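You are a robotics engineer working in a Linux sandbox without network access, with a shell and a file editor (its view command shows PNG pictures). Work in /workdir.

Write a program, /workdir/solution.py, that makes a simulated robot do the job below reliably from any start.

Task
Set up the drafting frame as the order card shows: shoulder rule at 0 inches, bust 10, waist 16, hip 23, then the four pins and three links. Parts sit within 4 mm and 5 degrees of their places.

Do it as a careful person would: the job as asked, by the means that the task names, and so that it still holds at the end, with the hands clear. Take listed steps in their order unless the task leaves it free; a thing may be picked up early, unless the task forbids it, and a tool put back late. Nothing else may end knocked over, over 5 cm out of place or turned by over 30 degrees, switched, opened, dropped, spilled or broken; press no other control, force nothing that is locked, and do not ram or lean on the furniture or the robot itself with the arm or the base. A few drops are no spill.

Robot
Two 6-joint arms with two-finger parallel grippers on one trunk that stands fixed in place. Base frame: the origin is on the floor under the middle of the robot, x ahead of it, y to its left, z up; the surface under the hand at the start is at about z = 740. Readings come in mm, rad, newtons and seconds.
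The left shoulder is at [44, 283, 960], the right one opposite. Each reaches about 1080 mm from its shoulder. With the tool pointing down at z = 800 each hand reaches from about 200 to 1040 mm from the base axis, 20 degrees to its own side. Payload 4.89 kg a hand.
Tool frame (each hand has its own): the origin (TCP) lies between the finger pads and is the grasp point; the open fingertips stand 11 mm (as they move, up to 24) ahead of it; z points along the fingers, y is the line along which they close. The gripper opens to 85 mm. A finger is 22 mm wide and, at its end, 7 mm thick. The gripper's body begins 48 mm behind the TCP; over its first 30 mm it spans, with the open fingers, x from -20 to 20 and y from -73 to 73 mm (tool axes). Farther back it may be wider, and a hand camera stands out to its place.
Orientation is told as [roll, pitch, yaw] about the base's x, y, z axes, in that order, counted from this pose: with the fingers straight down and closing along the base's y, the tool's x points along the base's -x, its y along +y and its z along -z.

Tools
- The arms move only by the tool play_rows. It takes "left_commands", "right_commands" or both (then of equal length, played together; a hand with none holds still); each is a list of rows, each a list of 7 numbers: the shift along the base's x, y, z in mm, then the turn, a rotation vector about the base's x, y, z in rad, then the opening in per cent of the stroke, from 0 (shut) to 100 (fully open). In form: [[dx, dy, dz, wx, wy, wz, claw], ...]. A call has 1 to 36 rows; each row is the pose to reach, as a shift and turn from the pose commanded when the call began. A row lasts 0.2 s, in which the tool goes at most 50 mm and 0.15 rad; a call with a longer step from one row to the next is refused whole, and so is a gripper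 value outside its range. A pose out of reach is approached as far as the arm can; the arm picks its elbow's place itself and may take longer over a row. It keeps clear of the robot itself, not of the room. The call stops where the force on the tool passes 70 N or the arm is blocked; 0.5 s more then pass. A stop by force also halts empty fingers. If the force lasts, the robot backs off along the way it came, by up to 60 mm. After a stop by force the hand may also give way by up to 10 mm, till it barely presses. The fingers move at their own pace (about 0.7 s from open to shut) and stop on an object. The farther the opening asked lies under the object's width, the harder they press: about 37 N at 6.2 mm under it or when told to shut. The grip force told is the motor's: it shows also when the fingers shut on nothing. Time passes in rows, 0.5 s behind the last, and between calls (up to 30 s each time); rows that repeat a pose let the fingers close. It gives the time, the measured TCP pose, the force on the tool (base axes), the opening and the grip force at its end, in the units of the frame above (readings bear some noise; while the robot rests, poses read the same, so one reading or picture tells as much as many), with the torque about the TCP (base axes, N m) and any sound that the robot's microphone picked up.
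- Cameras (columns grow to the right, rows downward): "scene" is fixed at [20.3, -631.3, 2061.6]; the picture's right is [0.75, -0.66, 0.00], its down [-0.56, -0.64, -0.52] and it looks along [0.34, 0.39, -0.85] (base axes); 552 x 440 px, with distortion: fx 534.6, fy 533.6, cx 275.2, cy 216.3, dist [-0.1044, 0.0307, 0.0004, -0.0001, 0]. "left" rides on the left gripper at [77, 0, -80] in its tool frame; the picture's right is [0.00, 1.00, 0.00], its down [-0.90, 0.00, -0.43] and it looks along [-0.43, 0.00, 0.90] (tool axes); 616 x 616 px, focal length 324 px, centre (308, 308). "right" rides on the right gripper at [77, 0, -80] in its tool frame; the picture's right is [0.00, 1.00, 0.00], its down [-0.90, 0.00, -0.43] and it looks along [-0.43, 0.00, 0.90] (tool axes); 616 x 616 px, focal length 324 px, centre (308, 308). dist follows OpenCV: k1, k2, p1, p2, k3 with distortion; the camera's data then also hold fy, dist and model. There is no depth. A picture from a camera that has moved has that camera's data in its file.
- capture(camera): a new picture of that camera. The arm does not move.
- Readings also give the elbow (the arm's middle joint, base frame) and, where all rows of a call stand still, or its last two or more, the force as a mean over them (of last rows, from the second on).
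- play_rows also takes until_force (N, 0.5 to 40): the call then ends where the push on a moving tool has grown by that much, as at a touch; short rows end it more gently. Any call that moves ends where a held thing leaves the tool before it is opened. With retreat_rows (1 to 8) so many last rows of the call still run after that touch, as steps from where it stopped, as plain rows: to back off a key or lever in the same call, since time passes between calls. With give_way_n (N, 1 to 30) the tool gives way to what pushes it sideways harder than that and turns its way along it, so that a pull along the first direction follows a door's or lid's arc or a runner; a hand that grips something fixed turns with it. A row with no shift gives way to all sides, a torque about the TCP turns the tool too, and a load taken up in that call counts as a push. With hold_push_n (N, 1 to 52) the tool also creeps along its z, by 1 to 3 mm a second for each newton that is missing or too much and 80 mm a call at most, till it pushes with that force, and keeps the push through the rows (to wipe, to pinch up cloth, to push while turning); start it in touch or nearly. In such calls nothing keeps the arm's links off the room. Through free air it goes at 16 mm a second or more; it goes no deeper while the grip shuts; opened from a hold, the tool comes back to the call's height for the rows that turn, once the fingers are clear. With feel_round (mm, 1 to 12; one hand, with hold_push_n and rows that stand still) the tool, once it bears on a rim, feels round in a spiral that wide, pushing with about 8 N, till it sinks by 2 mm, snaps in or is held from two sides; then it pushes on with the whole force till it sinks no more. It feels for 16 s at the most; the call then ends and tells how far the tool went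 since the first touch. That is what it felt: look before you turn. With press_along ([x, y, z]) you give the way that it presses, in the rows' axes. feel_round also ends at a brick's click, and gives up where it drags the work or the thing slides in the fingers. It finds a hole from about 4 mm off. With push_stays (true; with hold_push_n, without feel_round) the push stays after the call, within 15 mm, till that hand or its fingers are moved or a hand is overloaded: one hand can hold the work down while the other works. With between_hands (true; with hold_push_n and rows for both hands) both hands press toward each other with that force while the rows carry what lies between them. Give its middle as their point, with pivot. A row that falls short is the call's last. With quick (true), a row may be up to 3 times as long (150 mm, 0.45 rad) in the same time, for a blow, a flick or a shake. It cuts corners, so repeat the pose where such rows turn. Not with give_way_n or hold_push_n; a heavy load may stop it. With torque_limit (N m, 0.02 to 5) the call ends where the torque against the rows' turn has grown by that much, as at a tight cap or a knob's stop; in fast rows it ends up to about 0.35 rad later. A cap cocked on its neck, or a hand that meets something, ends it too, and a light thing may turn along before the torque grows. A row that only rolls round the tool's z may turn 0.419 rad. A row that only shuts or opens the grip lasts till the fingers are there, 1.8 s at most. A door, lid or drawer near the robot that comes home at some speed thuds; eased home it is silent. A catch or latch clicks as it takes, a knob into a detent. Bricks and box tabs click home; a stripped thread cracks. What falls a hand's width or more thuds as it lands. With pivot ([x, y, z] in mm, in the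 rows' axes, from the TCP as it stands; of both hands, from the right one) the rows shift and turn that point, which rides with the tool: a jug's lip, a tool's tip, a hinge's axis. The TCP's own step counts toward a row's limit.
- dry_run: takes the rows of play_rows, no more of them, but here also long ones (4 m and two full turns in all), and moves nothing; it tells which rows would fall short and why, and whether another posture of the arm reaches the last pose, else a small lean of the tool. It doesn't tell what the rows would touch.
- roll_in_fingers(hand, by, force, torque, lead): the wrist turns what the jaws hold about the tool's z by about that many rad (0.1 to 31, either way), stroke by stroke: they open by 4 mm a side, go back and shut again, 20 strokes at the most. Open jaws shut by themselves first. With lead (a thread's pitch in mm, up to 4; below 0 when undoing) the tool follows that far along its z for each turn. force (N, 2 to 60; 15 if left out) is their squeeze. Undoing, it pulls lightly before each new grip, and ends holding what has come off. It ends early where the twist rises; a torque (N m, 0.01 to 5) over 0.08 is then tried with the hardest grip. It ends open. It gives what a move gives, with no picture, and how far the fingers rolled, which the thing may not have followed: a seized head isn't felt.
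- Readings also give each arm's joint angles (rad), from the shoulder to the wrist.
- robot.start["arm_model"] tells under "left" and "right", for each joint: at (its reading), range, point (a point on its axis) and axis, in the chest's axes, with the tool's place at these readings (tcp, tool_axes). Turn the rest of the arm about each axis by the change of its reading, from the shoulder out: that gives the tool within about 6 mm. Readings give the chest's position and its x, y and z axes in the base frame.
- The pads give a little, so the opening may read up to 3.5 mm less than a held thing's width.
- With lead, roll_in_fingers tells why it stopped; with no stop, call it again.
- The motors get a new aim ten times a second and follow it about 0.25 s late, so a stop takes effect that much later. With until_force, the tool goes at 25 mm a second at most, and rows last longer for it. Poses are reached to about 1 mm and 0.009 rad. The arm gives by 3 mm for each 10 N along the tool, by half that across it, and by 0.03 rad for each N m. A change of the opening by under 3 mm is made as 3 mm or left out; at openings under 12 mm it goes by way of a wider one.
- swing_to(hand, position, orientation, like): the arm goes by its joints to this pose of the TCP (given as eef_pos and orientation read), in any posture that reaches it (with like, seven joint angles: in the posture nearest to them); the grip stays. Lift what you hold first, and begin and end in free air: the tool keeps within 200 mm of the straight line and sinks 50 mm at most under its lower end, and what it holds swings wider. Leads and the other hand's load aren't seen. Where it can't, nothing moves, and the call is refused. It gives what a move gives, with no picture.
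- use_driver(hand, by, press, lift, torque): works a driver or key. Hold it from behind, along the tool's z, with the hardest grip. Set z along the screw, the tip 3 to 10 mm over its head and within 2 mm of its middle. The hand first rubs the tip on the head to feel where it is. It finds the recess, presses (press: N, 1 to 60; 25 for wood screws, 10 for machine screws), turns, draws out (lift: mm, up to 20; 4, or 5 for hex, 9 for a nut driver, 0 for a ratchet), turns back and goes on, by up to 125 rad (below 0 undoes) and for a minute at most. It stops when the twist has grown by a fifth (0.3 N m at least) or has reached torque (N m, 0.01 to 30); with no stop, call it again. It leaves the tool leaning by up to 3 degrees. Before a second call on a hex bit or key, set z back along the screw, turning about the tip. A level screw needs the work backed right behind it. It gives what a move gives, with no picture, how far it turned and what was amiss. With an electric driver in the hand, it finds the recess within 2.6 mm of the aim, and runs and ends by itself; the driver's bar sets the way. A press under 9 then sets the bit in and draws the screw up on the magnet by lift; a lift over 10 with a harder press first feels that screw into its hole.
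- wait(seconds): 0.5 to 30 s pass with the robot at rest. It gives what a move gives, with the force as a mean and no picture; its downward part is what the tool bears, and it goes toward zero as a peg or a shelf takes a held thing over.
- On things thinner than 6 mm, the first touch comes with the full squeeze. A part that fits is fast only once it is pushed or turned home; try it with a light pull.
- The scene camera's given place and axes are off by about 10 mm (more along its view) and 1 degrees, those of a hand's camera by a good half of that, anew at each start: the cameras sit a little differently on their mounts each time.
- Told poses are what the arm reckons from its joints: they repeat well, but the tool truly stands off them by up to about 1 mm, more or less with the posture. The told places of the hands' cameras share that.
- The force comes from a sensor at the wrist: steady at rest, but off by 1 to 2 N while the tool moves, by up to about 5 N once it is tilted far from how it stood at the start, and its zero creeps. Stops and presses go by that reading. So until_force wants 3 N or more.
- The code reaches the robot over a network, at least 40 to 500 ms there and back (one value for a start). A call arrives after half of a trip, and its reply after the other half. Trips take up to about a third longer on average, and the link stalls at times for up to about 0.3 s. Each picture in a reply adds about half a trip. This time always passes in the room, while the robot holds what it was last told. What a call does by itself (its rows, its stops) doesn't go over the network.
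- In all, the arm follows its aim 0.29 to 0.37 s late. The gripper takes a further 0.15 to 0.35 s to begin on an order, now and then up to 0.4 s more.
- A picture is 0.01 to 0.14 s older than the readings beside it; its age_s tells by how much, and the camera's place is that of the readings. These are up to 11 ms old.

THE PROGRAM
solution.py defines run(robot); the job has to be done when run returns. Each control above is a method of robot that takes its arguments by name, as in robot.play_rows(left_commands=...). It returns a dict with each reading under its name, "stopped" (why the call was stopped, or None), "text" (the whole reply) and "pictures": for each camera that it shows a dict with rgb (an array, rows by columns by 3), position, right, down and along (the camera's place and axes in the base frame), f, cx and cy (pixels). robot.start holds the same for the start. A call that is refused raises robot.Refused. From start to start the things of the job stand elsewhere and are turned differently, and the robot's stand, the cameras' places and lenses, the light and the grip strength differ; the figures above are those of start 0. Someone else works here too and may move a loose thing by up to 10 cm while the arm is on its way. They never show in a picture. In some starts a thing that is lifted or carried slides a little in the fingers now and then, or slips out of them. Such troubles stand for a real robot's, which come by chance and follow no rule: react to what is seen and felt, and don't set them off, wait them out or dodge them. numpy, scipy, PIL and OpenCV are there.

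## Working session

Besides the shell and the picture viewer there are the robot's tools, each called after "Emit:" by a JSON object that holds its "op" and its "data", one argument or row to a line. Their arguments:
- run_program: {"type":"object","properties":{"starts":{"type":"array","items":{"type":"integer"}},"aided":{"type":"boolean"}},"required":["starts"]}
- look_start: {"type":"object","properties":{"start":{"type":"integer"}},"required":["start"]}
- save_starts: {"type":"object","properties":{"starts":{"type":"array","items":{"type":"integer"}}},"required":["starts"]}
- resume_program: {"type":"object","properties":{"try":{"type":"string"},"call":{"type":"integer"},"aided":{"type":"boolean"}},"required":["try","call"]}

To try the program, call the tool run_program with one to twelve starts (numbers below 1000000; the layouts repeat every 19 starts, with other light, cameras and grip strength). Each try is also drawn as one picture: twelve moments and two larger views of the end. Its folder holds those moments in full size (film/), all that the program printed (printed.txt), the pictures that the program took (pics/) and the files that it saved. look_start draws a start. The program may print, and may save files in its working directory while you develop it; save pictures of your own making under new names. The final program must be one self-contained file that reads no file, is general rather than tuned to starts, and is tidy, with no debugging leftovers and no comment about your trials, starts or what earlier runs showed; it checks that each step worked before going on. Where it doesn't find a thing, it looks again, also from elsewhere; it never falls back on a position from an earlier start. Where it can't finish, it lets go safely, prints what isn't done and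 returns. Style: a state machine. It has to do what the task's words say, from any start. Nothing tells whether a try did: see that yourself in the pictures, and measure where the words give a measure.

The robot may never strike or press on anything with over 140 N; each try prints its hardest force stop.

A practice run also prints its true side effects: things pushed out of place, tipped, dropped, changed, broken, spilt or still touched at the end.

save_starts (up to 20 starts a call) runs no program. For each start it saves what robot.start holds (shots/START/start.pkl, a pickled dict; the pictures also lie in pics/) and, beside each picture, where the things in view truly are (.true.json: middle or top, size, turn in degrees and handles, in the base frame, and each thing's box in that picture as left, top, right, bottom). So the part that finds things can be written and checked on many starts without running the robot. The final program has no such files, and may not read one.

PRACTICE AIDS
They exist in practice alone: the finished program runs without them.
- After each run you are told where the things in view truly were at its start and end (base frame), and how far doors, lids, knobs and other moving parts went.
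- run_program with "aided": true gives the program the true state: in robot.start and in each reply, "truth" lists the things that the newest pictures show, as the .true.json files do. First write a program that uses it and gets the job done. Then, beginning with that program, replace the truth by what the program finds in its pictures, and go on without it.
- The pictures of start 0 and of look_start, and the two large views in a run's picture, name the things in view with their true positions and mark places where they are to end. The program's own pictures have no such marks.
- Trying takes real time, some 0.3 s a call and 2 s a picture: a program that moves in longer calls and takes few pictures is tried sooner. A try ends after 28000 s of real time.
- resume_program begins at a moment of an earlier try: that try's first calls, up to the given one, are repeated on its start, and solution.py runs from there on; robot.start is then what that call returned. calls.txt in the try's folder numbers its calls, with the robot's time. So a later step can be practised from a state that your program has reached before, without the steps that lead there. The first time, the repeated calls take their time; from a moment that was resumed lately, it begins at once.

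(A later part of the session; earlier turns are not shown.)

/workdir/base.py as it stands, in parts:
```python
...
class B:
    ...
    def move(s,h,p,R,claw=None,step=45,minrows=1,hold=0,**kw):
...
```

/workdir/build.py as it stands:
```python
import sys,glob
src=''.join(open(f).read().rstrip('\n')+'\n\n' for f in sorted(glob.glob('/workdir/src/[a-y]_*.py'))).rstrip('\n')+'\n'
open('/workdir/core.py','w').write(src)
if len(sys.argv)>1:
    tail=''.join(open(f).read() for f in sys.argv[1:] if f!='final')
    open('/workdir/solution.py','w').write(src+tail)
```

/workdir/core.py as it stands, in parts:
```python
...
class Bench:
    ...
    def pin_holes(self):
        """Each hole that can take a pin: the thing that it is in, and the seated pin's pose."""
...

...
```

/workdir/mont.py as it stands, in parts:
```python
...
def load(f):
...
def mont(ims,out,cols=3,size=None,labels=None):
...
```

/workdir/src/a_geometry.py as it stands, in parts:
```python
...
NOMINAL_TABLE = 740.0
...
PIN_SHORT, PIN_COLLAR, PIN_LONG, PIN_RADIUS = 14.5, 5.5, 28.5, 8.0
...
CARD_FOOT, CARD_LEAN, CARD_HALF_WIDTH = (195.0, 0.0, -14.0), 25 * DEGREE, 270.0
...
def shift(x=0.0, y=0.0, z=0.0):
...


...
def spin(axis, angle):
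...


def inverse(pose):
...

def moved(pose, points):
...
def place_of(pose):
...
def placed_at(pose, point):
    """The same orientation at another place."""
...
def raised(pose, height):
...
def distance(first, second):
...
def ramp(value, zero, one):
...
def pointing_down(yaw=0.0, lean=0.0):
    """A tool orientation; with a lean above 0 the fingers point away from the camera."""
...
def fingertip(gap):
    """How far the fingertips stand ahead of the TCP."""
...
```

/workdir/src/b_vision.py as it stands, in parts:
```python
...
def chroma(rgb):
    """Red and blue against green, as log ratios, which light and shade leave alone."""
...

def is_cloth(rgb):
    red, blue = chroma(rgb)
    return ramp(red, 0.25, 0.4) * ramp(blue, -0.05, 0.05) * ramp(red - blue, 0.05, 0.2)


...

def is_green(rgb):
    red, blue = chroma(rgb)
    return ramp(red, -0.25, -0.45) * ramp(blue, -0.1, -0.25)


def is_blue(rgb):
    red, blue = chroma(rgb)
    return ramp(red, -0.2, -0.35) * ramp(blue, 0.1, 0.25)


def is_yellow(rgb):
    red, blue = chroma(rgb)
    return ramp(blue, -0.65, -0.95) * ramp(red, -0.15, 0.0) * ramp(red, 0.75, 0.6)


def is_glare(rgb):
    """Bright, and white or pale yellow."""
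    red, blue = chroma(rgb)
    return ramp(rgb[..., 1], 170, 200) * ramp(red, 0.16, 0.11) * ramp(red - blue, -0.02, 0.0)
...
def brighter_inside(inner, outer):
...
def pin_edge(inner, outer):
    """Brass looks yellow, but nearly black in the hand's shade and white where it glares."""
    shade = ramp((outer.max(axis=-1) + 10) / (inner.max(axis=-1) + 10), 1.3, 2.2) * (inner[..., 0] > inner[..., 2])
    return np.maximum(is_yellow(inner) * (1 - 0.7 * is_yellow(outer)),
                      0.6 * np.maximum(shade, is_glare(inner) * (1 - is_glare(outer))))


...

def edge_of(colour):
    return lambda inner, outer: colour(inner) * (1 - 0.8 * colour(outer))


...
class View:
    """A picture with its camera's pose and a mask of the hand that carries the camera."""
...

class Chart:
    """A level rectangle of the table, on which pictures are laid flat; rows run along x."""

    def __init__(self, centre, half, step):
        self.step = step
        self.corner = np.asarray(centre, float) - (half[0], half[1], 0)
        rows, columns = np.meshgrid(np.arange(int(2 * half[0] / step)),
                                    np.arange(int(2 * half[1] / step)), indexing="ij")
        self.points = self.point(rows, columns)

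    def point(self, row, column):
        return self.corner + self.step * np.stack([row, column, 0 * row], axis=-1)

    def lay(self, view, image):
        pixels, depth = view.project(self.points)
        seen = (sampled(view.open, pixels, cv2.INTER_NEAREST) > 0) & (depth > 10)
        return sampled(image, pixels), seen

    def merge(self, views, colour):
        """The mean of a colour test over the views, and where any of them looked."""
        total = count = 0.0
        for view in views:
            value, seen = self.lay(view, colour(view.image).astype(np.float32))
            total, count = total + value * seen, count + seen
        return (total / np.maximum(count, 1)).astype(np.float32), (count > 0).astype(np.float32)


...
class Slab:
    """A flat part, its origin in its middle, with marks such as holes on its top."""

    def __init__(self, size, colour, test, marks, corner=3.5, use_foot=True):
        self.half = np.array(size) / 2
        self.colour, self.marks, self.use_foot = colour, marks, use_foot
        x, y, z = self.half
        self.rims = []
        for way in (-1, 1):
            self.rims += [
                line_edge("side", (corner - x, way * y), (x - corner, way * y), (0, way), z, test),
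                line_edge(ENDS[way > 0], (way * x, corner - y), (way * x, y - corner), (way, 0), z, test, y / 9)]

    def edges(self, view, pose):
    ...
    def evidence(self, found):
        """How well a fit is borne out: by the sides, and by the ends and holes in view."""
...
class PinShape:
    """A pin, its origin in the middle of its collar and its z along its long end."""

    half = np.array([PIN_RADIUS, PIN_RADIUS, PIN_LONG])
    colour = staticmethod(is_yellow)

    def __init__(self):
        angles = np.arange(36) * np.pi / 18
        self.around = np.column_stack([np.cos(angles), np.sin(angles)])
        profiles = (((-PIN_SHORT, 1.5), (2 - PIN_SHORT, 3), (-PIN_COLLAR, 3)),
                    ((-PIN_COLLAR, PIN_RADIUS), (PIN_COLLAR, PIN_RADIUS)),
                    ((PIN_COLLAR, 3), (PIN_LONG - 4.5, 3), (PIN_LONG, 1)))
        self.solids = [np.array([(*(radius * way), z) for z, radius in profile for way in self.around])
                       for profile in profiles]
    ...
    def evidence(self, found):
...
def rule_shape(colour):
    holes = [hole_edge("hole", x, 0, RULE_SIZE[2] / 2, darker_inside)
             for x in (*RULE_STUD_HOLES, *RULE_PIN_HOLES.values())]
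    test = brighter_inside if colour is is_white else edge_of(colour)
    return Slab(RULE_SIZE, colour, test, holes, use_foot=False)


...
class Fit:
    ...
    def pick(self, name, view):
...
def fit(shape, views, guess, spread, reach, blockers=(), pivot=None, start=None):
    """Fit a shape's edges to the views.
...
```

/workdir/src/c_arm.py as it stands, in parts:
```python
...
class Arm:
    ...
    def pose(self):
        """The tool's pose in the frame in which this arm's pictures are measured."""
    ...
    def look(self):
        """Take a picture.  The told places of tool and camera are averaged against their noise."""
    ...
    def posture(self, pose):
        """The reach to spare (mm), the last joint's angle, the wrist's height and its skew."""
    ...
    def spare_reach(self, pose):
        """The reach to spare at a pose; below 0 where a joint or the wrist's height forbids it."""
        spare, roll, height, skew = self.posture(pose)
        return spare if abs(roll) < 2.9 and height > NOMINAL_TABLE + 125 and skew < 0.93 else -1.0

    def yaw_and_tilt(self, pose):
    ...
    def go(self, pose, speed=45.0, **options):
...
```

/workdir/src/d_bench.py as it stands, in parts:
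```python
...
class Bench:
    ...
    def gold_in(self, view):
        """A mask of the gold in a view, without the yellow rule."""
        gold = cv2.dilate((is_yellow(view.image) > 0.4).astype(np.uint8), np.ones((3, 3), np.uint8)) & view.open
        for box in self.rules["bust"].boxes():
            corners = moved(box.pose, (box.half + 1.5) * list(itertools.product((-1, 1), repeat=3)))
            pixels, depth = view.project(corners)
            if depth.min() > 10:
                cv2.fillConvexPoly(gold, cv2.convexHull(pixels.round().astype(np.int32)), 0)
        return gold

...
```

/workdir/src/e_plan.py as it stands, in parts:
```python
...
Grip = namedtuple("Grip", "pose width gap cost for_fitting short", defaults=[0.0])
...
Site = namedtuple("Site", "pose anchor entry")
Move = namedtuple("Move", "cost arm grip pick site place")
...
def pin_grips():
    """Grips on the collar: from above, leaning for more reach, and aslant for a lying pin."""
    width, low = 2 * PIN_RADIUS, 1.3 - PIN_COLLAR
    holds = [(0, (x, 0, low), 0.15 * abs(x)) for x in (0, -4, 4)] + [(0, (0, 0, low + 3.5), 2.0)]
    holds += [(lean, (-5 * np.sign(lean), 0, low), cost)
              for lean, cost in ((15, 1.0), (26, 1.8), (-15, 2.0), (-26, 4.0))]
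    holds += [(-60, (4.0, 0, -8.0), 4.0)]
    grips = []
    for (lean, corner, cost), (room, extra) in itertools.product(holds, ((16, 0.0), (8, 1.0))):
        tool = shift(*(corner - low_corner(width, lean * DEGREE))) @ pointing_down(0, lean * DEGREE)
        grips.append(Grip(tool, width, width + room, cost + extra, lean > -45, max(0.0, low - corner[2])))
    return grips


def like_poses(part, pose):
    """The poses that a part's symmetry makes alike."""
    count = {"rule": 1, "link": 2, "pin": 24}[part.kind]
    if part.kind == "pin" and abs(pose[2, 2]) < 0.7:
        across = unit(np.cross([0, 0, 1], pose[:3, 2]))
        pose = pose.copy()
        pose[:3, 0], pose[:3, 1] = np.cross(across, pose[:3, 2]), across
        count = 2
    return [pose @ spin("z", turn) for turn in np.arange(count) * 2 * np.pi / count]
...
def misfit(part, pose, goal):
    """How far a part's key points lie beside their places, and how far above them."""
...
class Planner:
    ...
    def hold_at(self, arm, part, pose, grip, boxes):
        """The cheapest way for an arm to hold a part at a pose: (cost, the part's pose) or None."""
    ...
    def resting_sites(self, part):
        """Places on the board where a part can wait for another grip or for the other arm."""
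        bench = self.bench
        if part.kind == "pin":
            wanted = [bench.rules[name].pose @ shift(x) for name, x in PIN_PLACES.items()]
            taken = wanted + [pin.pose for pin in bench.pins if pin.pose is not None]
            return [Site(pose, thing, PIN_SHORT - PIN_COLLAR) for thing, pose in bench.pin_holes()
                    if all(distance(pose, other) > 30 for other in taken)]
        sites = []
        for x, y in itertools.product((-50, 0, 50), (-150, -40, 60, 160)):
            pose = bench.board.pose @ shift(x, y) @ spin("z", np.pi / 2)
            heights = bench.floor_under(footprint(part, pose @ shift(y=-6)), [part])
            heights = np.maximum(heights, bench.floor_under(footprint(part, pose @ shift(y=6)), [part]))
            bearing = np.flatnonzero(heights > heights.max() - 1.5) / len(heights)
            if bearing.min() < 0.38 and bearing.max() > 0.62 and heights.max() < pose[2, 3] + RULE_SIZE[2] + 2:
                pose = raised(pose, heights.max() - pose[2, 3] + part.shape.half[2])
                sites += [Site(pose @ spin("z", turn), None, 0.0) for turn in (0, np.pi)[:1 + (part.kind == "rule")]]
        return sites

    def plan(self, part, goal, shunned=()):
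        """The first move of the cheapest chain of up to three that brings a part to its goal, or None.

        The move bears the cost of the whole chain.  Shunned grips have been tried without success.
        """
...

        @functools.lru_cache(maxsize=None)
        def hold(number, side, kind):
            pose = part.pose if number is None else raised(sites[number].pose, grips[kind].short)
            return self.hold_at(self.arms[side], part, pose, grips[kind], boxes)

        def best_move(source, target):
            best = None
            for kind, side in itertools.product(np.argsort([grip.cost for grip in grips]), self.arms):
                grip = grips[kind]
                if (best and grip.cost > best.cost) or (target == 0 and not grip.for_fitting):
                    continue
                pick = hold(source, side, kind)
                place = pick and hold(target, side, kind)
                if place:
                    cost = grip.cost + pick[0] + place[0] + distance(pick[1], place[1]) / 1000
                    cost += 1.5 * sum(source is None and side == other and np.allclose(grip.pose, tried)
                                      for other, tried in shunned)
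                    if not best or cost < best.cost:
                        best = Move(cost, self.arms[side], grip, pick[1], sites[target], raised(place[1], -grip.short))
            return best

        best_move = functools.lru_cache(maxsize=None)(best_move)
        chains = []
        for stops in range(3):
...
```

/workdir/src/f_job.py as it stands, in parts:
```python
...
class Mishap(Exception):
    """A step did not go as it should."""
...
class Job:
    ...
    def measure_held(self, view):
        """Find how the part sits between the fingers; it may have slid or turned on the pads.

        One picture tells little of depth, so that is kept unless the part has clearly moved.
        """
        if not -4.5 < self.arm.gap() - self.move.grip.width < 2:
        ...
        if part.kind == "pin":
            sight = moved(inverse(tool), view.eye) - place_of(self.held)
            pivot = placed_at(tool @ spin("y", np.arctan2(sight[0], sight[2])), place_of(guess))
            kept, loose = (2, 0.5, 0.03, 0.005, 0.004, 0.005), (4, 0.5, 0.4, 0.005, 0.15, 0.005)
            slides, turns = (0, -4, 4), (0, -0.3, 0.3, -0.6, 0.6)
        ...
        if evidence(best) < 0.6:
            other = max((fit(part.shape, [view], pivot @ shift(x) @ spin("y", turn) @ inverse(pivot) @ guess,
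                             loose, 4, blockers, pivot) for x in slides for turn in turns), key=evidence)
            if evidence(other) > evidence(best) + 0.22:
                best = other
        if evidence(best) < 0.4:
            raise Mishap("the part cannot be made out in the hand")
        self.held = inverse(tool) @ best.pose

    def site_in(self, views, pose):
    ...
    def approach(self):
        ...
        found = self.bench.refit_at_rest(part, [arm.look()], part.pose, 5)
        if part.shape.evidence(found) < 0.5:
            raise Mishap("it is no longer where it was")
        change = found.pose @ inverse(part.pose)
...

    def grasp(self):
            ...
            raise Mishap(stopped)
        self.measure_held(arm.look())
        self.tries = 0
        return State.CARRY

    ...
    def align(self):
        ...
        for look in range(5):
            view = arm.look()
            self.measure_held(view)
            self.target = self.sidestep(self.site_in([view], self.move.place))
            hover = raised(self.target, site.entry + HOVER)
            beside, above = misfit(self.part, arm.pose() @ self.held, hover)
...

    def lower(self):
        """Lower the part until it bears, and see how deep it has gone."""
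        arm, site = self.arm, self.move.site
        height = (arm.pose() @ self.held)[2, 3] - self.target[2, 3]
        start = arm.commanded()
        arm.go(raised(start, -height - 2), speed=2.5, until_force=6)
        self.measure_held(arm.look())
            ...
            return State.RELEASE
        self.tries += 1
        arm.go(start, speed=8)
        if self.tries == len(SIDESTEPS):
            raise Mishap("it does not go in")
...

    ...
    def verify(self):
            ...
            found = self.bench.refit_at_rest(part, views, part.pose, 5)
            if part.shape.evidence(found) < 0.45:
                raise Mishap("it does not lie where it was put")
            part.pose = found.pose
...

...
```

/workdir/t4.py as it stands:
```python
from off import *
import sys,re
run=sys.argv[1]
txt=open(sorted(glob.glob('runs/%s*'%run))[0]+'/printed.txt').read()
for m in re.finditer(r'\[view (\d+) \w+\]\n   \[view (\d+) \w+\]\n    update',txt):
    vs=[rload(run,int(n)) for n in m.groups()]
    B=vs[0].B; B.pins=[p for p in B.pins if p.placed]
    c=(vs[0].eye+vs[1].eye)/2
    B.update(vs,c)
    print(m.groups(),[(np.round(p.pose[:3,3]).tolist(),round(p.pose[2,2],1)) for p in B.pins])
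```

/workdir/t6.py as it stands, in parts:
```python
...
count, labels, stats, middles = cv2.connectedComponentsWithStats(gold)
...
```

View /workdir/tmp/m.png

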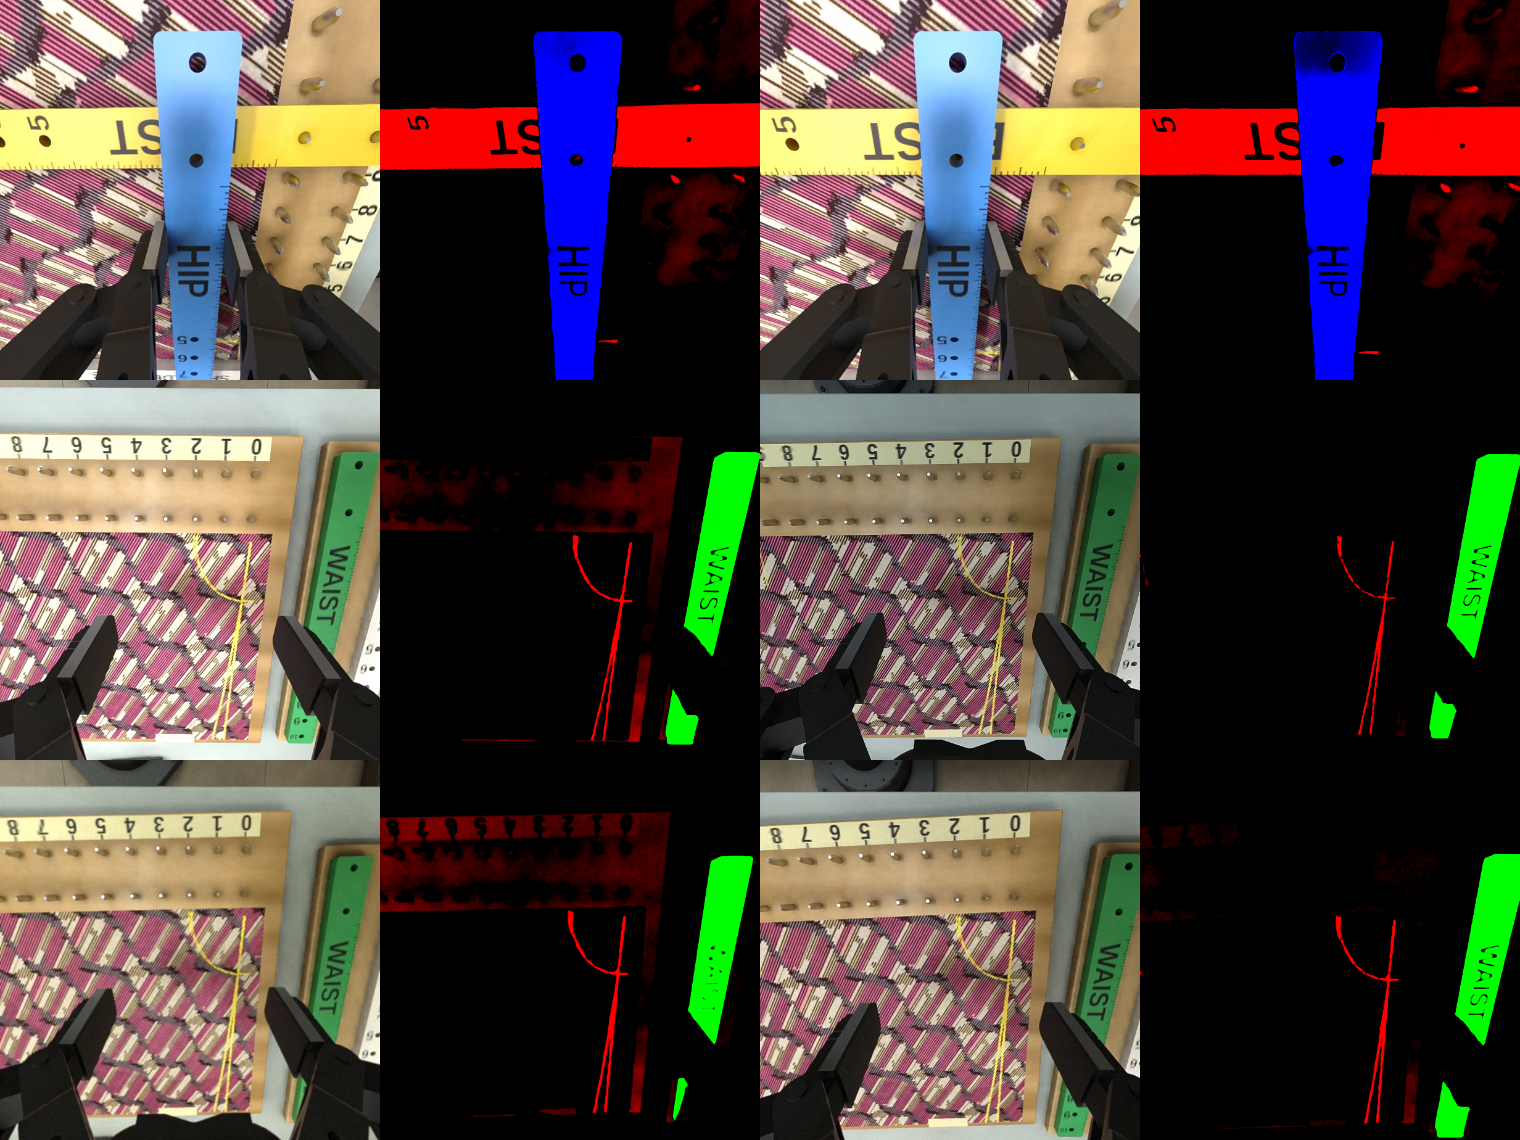

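```bash
cd /workdir && cp -r src tmp/src_007 && python3 - <<'EOF'
import re
p='src/b_vision.py'; s=open(p).read()
s=s.replace('''def is_cloth(rgb):''','''def unglared(rgb):
    """Colours without most of the white that glare adds to a glossy part."""
    white = rgb.min(axis=-1, keepdims=True)
    return rgb - np.clip(white - 45, 0, 0.6 * white)


def is_cloth(rgb):''',1)
s=s.replace('''def is_green(rgb):
    red, blue = chroma(rgb)''','''def is_green(rgb):
    red, blue = chroma(unglared(rgb))''')
s=s.replace('''def is_blue(rgb):
    red, blue = chroma(rgb)''','''def is_blue(rgb):
    red, blue = chroma(unglared(rgb))''')
s=s.replace('''def is_yellow(rgb):
    red, blue = chroma(rgb)
''','''def is_yellow(rgb):
    red, blue = chroma(unglared(rgb))
    return ramp(blue, -0.55, -0.85) * ramp(red, -0.15, -0.02) * ramp(red + 0.35 * blue, 0.04, -0.06)


def is_brass(rgb):
    red, blue = chroma(rgb)
''')
s=s.replace("np.maximum(is_yellow(inner) * (1 - 0.7 * is_yellow(outer)),","np.maximum(is_brass(inner) * (1 - 0.7 * is_brass(outer)),")
s=s.replace("    colour = staticmethod(is_yellow)\n","")
s=s.replace('''def edge_of(colour):
    return lambda inner, outer: colour(inner) * (1 - 0.8 * colour(outer))
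''','''def rule_edge(colour, inner, outer):
    """Where glare has washed the colour out, brightness still counts for a little."""
    washed = ramp(inner.min(axis=-1), 150, 190) * brighter_inside(inner, outer)
    return np.maximum(colour(inner), 0.3 * washed) * (1 - 0.8 * colour(outer))
''')
s=s.replace("else edge_of(colour)","else functools.partial(rule_edge, colour)")
open(p,'w').write(s)
p='src/d_bench.py'; s=open(p).read()
s=s.replace("is_yellow(view.image) > 0.4","is_brass(view.image) > 0.4")
open(p,'w').write(s)
EOF
python3 build.py && cat > t10.py <<'EOF'
from off import *
ims=[]
for n in range(19):
    st=pickle.load(open('shots/%d/start.pkl'%n,'rb'))
    for side in ('left','right'):
        v=View(st['pictures'][side],85.)
        a=v.image
        m=np.dstack([is_blue(a),is_green(a),is_yellow(a)])
        if side=='left': ims+=[cv2.resize(st['pictures'][side]['rgb'][:,:,::-1],(190,190)),cv2.resize((255*m).astype(np.uint8),(190,190))]
mont(ims,'tmp/m.png',8)
EOF
python3 t10.py
```

```text
(no output)
```

View /workdir/tmp/m.png

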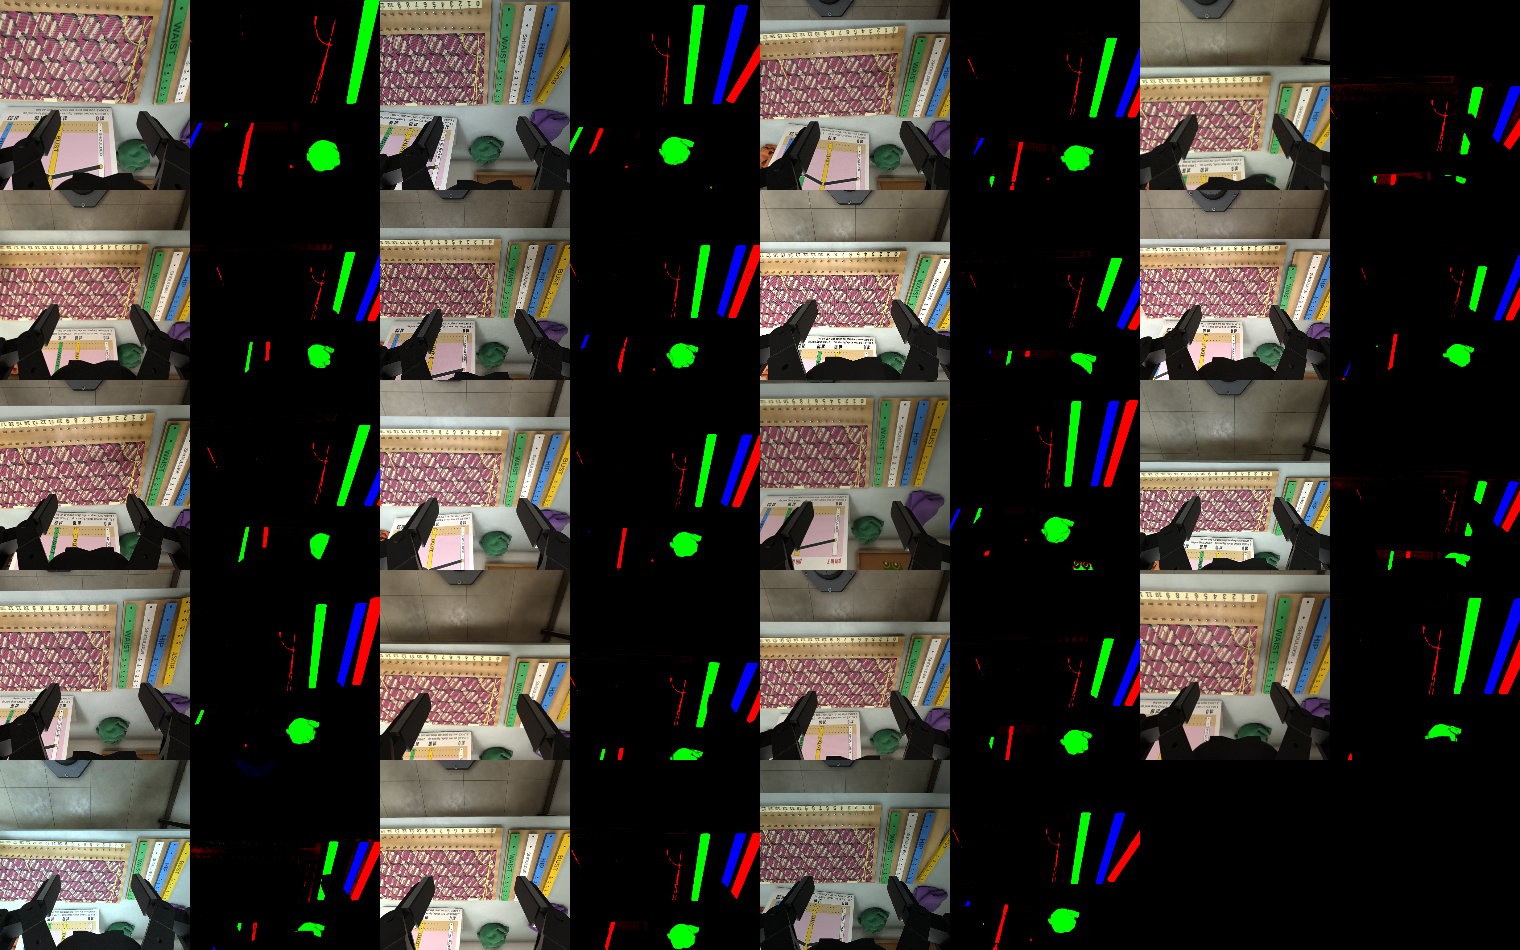

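```bash
cd /workdir && ls shots/3 shots/3/pics; python3 -c "
import json
d=json.load(open('shots/3/pics/000_scene.true.json'))
for t in (d if isinstance(d,list) else d.get('things',d)): print(t)
" | cut -c1-260
```

```text
shots/3:
pics
start.pkl

shots/3/pics:
000_left.json
000_left.png
000_left.true.json
000_right.json
000_right.png
000_right.true.json
000_scene.json
000_scene.png
000_scene.true.json
{'name': 'drafting board', 'centre': [707.0, 0.0, 754.0], 'size': [665.0, 355.0, 29.0], 'yaw': -89.0, 'tilt': 0, 'foot_top_z': [740.0, 769.0], 'box': [184, 113, 365, 288]}
{'name': 'white shoulder rule', 'centre': [723.0, 452.0, 757.0], 'size': [32.0, 327.0, 10.0], 'yaw': -89.0, 'tilt': 0, 'foot_top_z': [752.0, 762.0], 'box': [153, 259, 251, 321]}
{'name': 'width pin', 'centre': [577.0, -591.0, 748.0], 'size': [16.0, 16.0, 43.0], 'yaw': 1.0, 'tilt': 90, 'foot_top_z': [739.0, 757.0]}
{'name': 'yellow bust rule', 'centre': [698.0, 597.0, 757.0], 'size': [32.0, 327.0, 10.0], 'yaw': 84.0, 'tilt': 0, 'foot_top_z': [752.0, 762.0], 'box': [131, 297, 225, 380]}
{'name': 'width pin', 'centre': [640.0, -521.0, 768.0], 'size': [16.0, 16.0, 43.0], 'yaw': 90.0, 'tilt': 0, 'foot_top_z': [747.0, 790.0]}
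{'name': 'green waist rule', 'centre': [725.0, 390.0, 757.0], 'size': [32.0, 327.0, 10.0], 'yaw': -89.0, 'tilt': 0, 'foot_top_z': [752.0, 762.0], 'box': [165, 243, 261, 303]}
{'name': 'width pin', 'centre': [733.0, -591.0, 761.0], 'size': [16.0, 16.0, 43.0], 'yaw': 12.0, 'tilt': 0, 'foot_top_z': [740.0, 783.0]}
{'name': 'blue hip rule', 'centre': [722.0, 514.0, 757.0], 'size': [32.0, 327.0, 10.0], 'yaw': -89.0, 'tilt': 0, 'foot_top_z': [752.0, 762.0], 'box': [139, 275, 238, 340]}
{'name': 'width pin', 'centre': [814.0, -587.0, 748.0], 'size': [16.0, 16.0, 43.0], 'yaw': -179.0, 'tilt': 90, 'foot_top_z': [739.0, 757.0]}
{'name': 'long link', 'centre': [700.0, -375.0, 760.0], 'size': [287.0, 20.0, 9.0], 'yaw': 0.0, 'tilt': 0, 'foot_top_z': [756.0, 765.0], 'box': [299, 106, 365, 135]}
{'name': 'short link', 'centre': [700.0, -425.0, 760.0], 'size': [189.0, 20.0, 9.0], 'yaw': 0.0, 'tilt': 0, 'foot_top_z': [756.0, 765.0], 'box': [315, 103, 358, 123]}
{'name': 'medium link', 'centre': [700.0, -475.0, 760.0], 'size': [221.0, 20.0, 9.0], 'yaw': 0.0, 'tilt': 0, 'foot_top_z': [756.0, 765.0], 'box': [317, 95, 367, 117]}
{'name': 'link board', 'centre': [700.0, -453.0, 748.0], 'size': [190.0, 310.0, 16.0], 'yaw': -90.0, 'tilt': 0, 'foot_top_z': [740.0, 756.0], 'box': [294, 85, 383, 140]}
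{'name': 'rule board', 'centre': [723.0, 483.0, 746.0], 'size': [230.0, 350.0, 12.0], 'yaw': -89.0, 'tilt': 0, 'foot_top_z': [740.0, 752.0], 'box': [122, 242, 266, 367]}
```

```bash
cd /workdir && cat > t11.py <<'EOF'
from off import *
ims=[]
for n in range(19):
    st=pickle.load(open('shots/%d/start.pkl'%n,'rb'))
    T=json.load(open('shots/%d/pics/000_scene.true.json'%n)); T=T if isinstance(T,list) else T['things']
    b=[t for t in T if t['name']=='drafting board'][0]
    print(n,b['yaw'],sorted(t['size'][0] for t in T if 'link' in t['name'] and 'board' not in t['name']))
    board=shift(*b['centre'])@spin('z',np.radians(b['yaw']+90))
    card=board@shift(*CARD_FOOT)@spin('y',CARD_LEAN)
    u,w=np.meshgrid(np.linspace(290,-290,380),np.linspace(330,-10,222))
    P=moved(card,np.stack([0*u,u,w],-1))
    p=st['pictures']['scene']
    v=View(p)
    loc=(P-v.eye)@v.pose[:3,:3]; x=loc[...,:2]/loc[...,2:]; r2=(x**2).sum(-1,keepdims=True); k=p['dist']
    px=x*(1+k[0]*r2+k[1]*r2**2)*v.focal+v.centre
    ims.append(cv2.remap(np.ascontiguousarray(p['rgb'][:,:,::-1]),px.astype(np.float32),None,cv2.INTER_CUBIC))
mont(ims,'tmp/m.png',4)
EOF
python3 t11.py
```

```text
0 -91.0 [189.0, 221.0, 287.0]
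1 -89.0 [189.0, 221.0, 287.0]
2 -87.0 [189.0, 221.0, 287.0]
3 -89.0 [189.0, 221.0, 287.0]
4 -89.0 [189.0, 221.0, 287.0]
5 -90.0 [189.0, 221.0, 287.0]
6 -89.0 [189.0, 221.0, 287.0]
7 -89.0 [189.0, 221.0, 287.0]
8 -87.0 [189.0, 221.0, 287.0]
9 -90.0 [189.0, 221.0, 287.0]
10 -90.0 [189.0, 221.0, 287.0]
11 -89.0 [189.0, 221.0, 287.0]
12 -90.0 [189.0, 221.0, 287.0]
13 -91.0 [189.0, 221.0, 287.0]
14 -90.0 [189.0, 221.0, 287.0]
15 -91.0 [189.0, 221.0, 287.0]
16 -92.0 [189.0, 221.0, 287.0]
17 -90.0 [189.0, 221.0, 287.0]
18 -89.0 [189.0, 221.0, 287.0]
```

View /workdir/tmp/m.png

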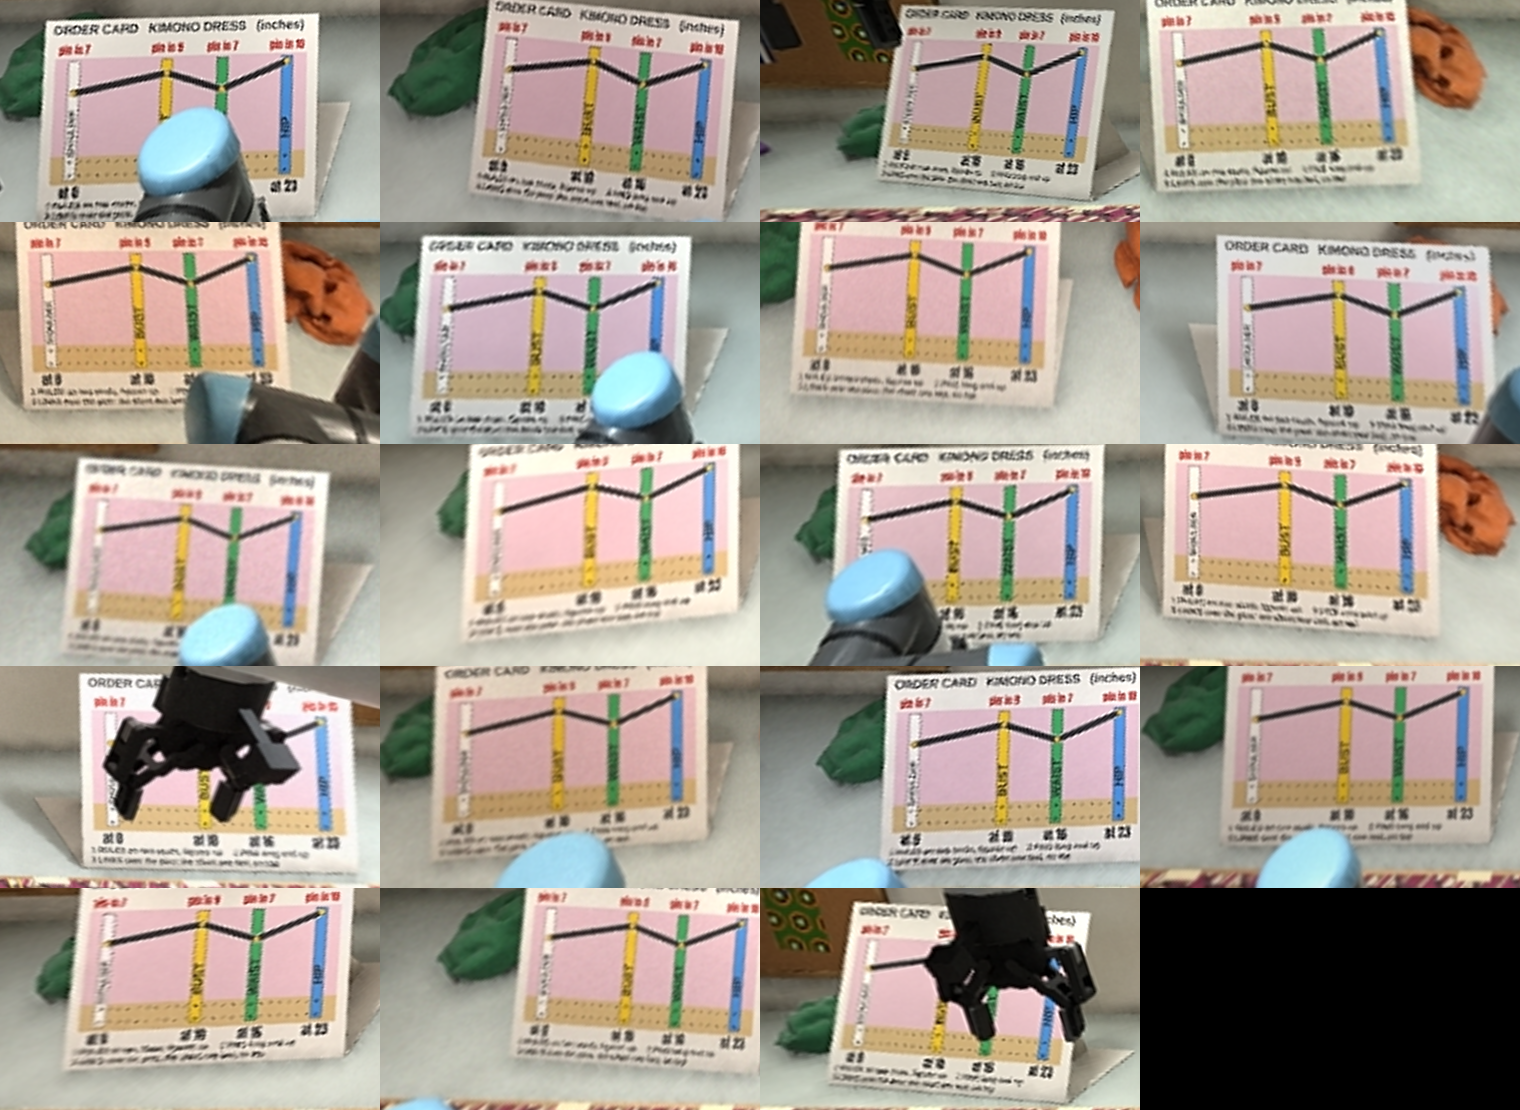

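```bash
cd /workdir && python3 - <<'EOF'
def sub(p,pairs):
    s=open(p).read()
    for a,b in pairs:
        assert s.count(a)==1,(p,a,s.count(a))
        s=s.replace(a,b)
    open(p,'w').write(s)

sub('src/b_vision.py',[
('''    """A flat part, its origin in its middle, with marks such as holes on its top."""

''','''    """A flat part, its origin in its middle, with marks such as holes on its top."""

    enough = 0.5

'''),
('''    half = np.array([PIN_RADIUS, PIN_RADIUS, PIN_LONG])
''','''    enough = 0.36
'''),
])
sub('src/c_arm.py',[
('''        """The reach to spare at a pose; below 0 where a joint or the wrist's height forbids it."""
        spare, roll, height, skew = self.posture(pose)
        return spare if abs(roll) < 2.9 and height > NOMINAL_TABLE + 125 and skew < 0.93 else -1.0
''','''        """The reach to spare at a pose; below 0 where a joint, the table or the trunk forbids it."""
        spare, roll, height, skew = self.posture(pose)
        x, y, _ = moved(pose, (0, 0, -self.tool_length))
        across_trunk = -self.sign * y > 0.75 * x - 30
        allowed = abs(roll) < 2.9 and height > NOMINAL_TABLE + 125 and skew < 0.93 and not across_trunk
        return spare if allowed else -1.0
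'''),
])
sub('src/e_plan.py',[
('''    holds += [(-60, (4.0, 0, -8.0), 4.0)]
''','''    holds += [(-60, (4.0 + 0.8 * step, 0, -8.0 - 0.5 * step), 4.0 + 0.8 * step) for step in range(3)]
'''),
('''        grips.append(Grip(tool, width, width + room, cost + extra, lean > -45, max(0.0, low - corner[2])))
    return grips
''','''        grips.append(Grip(tool, width, width + room, cost + extra, lean > -45, max(0.0, low - corner[2])))
    return grips + lying_pin_grips()


def lying_pin_grips():
    """Grips that only shift a lying pin: across its collar, or from end to end where it lies by a wall."""
    length, middle = PIN_LONG + PIN_SHORT, (PIN_LONG - PIN_SHORT) / 2
    holds = [(2 * PIN_RADIUS, 0, 0, yaw, room, 2.0 - room / 8) for yaw in (0, np.pi) for room in (16, 8)]
    holds += [(length, middle, y, yaw, 10, 3.0 + abs(y) / 5) for yaw in (np.pi / 2, -np.pi / 2) for y in (0, -5, 5)]
    return [Grip(spin("y", -np.pi / 2) @ shift(x, y, fingertip(width) + 2.5 - PIN_RADIUS) @ pointing_down(yaw),
                 width, width + room, cost, False) for width, x, y, yaw, room, cost in holds]
'''),
('''            return [Site(pose, thing, PIN_SHORT - PIN_COLLAR) for thing, pose in bench.pin_holes()
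                    if all(distance(pose, other) > 30 for other in taken)]
''','''            sites = [Site(pose, thing, PIN_SHORT - PIN_COLLAR) for thing, pose in bench.pin_holes()]
            sites += [Site(bench.board.pose @ shift(x, y, PIN_RADIUS) @ spin("z", yaw) @ spin("y", np.pi / 2), None, 0.0)
                      for x, y in ((-30, 165), (-30, -203)) for yaw in np.arange(8) * np.pi / 4]
            return [site for site in sites if all(distance(site.pose, other) > 30 for other in taken)]
'''),
('''        @functools.lru_cache(maxsize=None)
        def hold(number, side, kind):
            pose = part.pose if number is None else raised(sites[number].pose, grips[kind].short)
            return self.hold_at(self.arms[side], part, pose, grips[kind], boxes)

        def best_move(source, target):''','''        @functools.lru_cache(maxsize=None)
        def hold(number, side, kind):
            short = grips[kind].short if number is not None and sites[number].entry else 0.0
            pose = part.pose if number is None else sites[number].pose
            found = self.hold_at(self.arms[side], part, raised(pose, short), grips[kind], boxes)
            return found and (found[0], raised(found[1], -short))

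        def shunning(side, grip):
            return 0.25 * sum(1 + np.allclose(grip.pose, tried) for other, tried in shunned
                              if other == side and np.allclose(grip.pose[:3, :3], tried[:3, :3])) ** 2

        @functools.lru_cache(maxsize=None)
        def best_move(source, target):'''),
('''                    cost += 1.5 * sum(source is None and side == other and np.allclose(grip.pose, tried)
                                      for other, tried in shunned)
                    if not best or cost < best.cost:
                        best = Move(cost, self.arms[side], grip, pick[1], sites[target], raised(place[1], -grip.short))
            return best

        best_move = functools.lru_cache(maxsize=None)(best_move)
''','''                    cost += shunning(side, grip) if source is None else 0.0
                    if not best or cost < best.cost:
                        best = Move(cost, self.arms[side], grip, pick[1], sites[target], place[1])
            return best

'''),
])
sub('src/f_job.py',[
('''        One picture tells little of depth, so that is kept unless the part has clearly moved.
''','''        One picture tells little of depth.  So a rule or link is taken to keep its depth, and a pin
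        that is carried upright to slide mostly downward, unless the part has clearly turned.
'''),
('''            sight = moved(inverse(tool), view.eye) - place_of(self.held)
            pivot = placed_at(tool @ spin("y", np.arctan2(sight[0], sight[2])), place_of(guess))
''','''            aside = np.cross(tool[:3, 1], place_of(guess) - view.eye)
            x, _, z = (aside * (1, 1, 8 if self.move.grip.for_fitting else 1)) @ tool[:3, :3]
            pivot = placed_at(tool @ spin("y", np.arctan2(-z, x)), place_of(guess))
'''),
('''            other = max((fit(part.shape, [view], pivot @ shift(x) @ spin("y", turn) @ inverse(pivot) @ guess,
                             loose, 4, blockers, pivot) for x in slides for turn in turns), key=evidence)
            if evidence(other) > evidence(best) + 0.22:
                best = other
        if evidence(best) < 0.4:
            raise Mishap("the part cannot be made out in the hand")
        self.held = inverse(tool) @ best.pose
''','''            others = [fit(part.shape, [view], pivot @ shift(x) @ spin("y", turn) @ inverse(pivot) @ guess,
                          loose, 4, blockers, pivot) for x in slides for turn in turns]
            other = max((found for found in others if distance(found.pose, guess) < 24), key=evidence, default=best)
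            if evidence(other) > evidence(best) + 0.22:
                best = other
        if evidence(best) > 0.8 * part.shape.enough:
            self.held = inverse(tool) @ best.pose
        elif self.move.site.entry:
            raise Mishap("the part cannot be made out in the hand")
'''),
('''        if part.shape.evidence(found) < 0.5:
            raise Mishap("it is no longer where it was")''','''        if part.shape.evidence(found) < part.shape.enough:
            raise Mishap("it is no longer where it was")'''),
('''            if part.shape.evidence(found) < 0.45:
                raise Mishap("it does not lie where it was put")''','''            if part.shape.evidence(found) < part.shape.enough:
                raise Mishap("it does not lie where it was put")'''),
('''        self.measure_held(arm.look())
        beside, above = misfit(self.part, arm.pose() @ self.held, self.target)
''','''        view = arm.look()
        self.measure_held(view)
        beside, above = misfit(self.part, arm.pose() @ self.held, self.target)
'''),
('''        self.tries += 1
        arm.go(start, speed=8)
''','''        if self.part.kind == "pin" and abs(above - site.entry) < 4:
            self.held = inverse(arm.pose()) @ along_sight(view, arm.pose() @ self.held, site.entry - above)
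        self.tries += 1
        arm.go(start, speed=8)
'''),
('''        """Lower the part until it bears, and see how deep it has gone."""
''','''        """Lower the part until it bears, and see how deep it has gone.

        A pin that has missed stands on the rim of its hole, which tells how far it is from the camera.
        """
'''),
])
sub('src/b_vision.py',[
('''class Chart:
''','''def along_sight(view, pose, rise):
    """A pose that is so much higher and looks the same in a view."""
    sight = view.eye - place_of(pose)
    return shift(*(sight * rise / sight[2])) @ pose


class Chart:
'''),])
EOF
python3 build.py; cat t5.py t6.py; python3 t4.py 007_start1
```

```text
from off import *
class R: pass
r=R(); r.start=pickle.load(open('shots/0/start.pkl','rb'))
v=rload('005',51); B=v.B
J=Job(r); P=Planner(B,J.arms); J.bench=B
pin=Thing('pin','pin',PIN,shift(520,-539.5,749)@spin('z',-np.pi/2)@spin('y',np.pi/2)); B.pins=[pin]
goal=J.pin_site('shoulder'); boxes=B.obstacles([pin]); arm=J.arms['right']
g=pin_grips()[-2]; print(pp(g.pose))
for like in like_poses(pin,pin.pose):
    t=like@g.pose; print(pp(t),arm.posture(t),arm.spare_reach(t))
    pts,room=hand_points(32); d=depth_outside(boxes,moved(t,pts))-room; print(d.min(),pts[d.argmin()])
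for s in P.resting_sites(pin)[:6]:
    print(pp(s.pose),P.hold_at(arm,pin,s.pose,g,boxes))
    for like in like_poses(pin,s.pose)[::4]:
        t=like@g.pose;pts,room=hand_points(32); d=depth_outside(boxes,moved(t,pts))-room; print('   ',np.round(arm.posture(t),2),round(d.min(),1),pts[d.argmin()])
from off import *
vs=[rload('005',n) for n in (49,50)]; B=vs[0].B; B.pins=[]
golds=[B.gold_in(v) for v in vs]; counted=[v.open&(is_glare(v.image)<.5) for v in vs]
ims=[]
for P in (shift(520,-540,749)@spin('z',-np.pi/2)@spin('y',np.pi/2),shift(575,-510,755.5)):
    F=fit(PIN,vs,P,pin_spread(P,2),3.5,B.blockers())
    print(pp(F.pose),[silhouette_overlap(*e,F.pose) for e in zip(vs,golds,counted)],[(str(n),F.seen(n,i),round(F.support(n,i),2)) for n in np.unique(F.names) for i in (0,1)])
    for v,g in zip(vs,golds):
        k=6; im=draw(v,PIN,F.pose,k=k,col=(255,0,0)); c=(v.project(moved(P,[0,0,7]))[0]*k)
        ims.append(cv2.getRectSubPix(im,(400,400),(float(c[0]),float(c[1]))))
v=vs[0]; gold=golds[0]
thickness = cv2.distanceTransform(gold, cv2.DIST_L2, 3)
count, labels, stats, middles = cv2.connectedComponentsWithStats(gold)
for label in 1 + np.flatnonzero(stats[1:, cv2.CC_STAT_AREA] > 60):
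    spot = v.on_level(middles[label], B.table() + 20); scale = v.focal / v.project(spot)[1]
    print(spot,scale,thickness[labels == label].max() / scale)
mont(ims,'tmp/m.png',4)
('18', '19') []
('37', '38') []
('44', '45') [([528.0, -456.0, 762.0], np.float64(1.0)), ([623.0, -532.0, 749.0], np.float64(0.0)), ([708.0, -454.0, 762.0], np.float64(1.0)), ([802.0, -574.0, 755.0], np.float64(1.0))]
('67', '68') [([748.0, 354.0, 770.0], np.float64(1.0)), ([804.0, 102.0, 770.0], np.float64(1.0)), ([755.0, -51.0, 770.0], np.float64(1.0))]
('69', '70') [([748.0, 354.0, 770.0], np.float64(1.0)), ([804.0, 102.0, 770.0], np.float64(1.0)), ([755.0, -51.0, 770.0], np.float64(1.0)), ([623.0, -532.0, 749.0], np.float64(0.0))]
('71', '72') [([748.0, 354.0, 770.0], np.float64(1.0)), ([804.0, 102.0, 770.0], np.float64(1.0)), ([755.0, -51.0, 770.0], np.float64(1.0))]
('73', '74') [([748.0, 354.0, 770.0], np.float64(1.0)), ([804.0, 102.0, 770.0], np.float64(1.0)), ([755.0, -51.0, 770.0], np.float64(1.0)), ([624.0, -532.0, 749.0], np.float64(0.0))]
('75', '76') [([748.0, 354.0, 770.0], np.float64(1.0)), ([804.0, 102.0, 770.0], np.float64(1.0)), ([755.0, -51.0, 770.0], np.float64(1.0))]
('77', '78') [([748.0, 354.0, 770.0], np.float64(1.0)), ([804.0, 102.0, 770.0], np.float64(1.0)), ([755.0, -51.0, 770.0], np.float64(1.0)), ([624.0, -532.0, 749.0], np.float64(0.0))]
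('80', '81') [([748.0, 354.0, 770.0], np.float64(1.0)), ([804.0, 102.0, 770.0], np.float64(1.0)), ([755.0, -51.0, 770.0], np.float64(1.0)), ([624.0, -532.0, 748.0], np.float64(0.0))]
('82', '83') [([748.0, 354.0, 770.0], np.float64(1.0)), ([804.0, 102.0, 770.0], np.float64(1.0)), ([755.0, -51.0, 770.0], np.float64(1.0))]
('84', '85') [([748.0, 354.0, 770.0], np.float64(1.0)), ([804.0, 102.0, 770.0], np.float64(1.0)), ([755.0, -51.0, 770.0], np.float64(1.0)), ([624.0, -532.0, 749.0], np.float64(0.0))]
('87', '88') [([748.0, 354.0, 770.0], np.float64(1.0)), ([804.0, 102.0, 770.0], np.float64(1.0)), ([755.0, -51.0, 770.0], np.float64(1.0)), ([624.0, -532.0, 748.0], np.float64(0.0))]
('89', '90') [([748.0, 354.0, 770.0], np.float64(1.0)), ([804.0, 102.0, 770.0], np.float64(1.0)), ([755.0, -51.0, 770.0], np.float64(1.0))]
('91', '92') [([748.0, 354.0, 770.0], np.float64(1.0)), ([804.0, 102.0, 770.0], np.float64(1.0)), ([755.0, -51.0, 770.0], np.float64(1.0)), ([623.0, -532.0, 749.0], np.float64(0.0))]
('94', '95') [([748.0, 354.0, 770.0], np.float64(1.0)), ([804.0, 102.0, 770.0], np.float64(1.0)), ([755.0, -51.0, 770.0], np.float64(1.0))]
('96', '97') [([748.0, 354.0, 770.0], np.float64(1.0)), ([804.0, 102.0, 770.0], np.float64(1.0)), ([755.0, -51.0, 770.0], np.float64(1.0)), ([624.0, -532.0, 749.0], np.float64(0.0))]
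('99', '100') [([748.0, 354.0, 770.0], np.float64(1.0)), ([804.0, 102.0, 770.0], np.float64(1.0)), ([755.0, -51.0, 770.0], np.float64(1.0))]
('101', '102') [([748.0, 354.0, 770.0], np.float64(1.0)), ([804.0, 102.0, 770.0], np.float64(1.0)), ([755.0, -51.0, 770.0], np.float64(1.0)), ([623.0, -532.0, 749.0], np.float64(0.0))]
('104', '105') [([748.0, 354.0, 770.0], np.float64(1.0)), ([804.0, 102.0, 770.0], np.float64(1.0)), ([755.0, -51.0, 770.0], np.float64(1.0))]
('106', '107') [([748.0, 354.0, 770.0], np.float64(1.0)), ([804.0, 102.0, 770.0], np.float64(1.0)), ([755.0, -51.0, 770.0], np.float64(1.0)), ([623.0, -532.0, 749.0], np.float64(0.0))]
```

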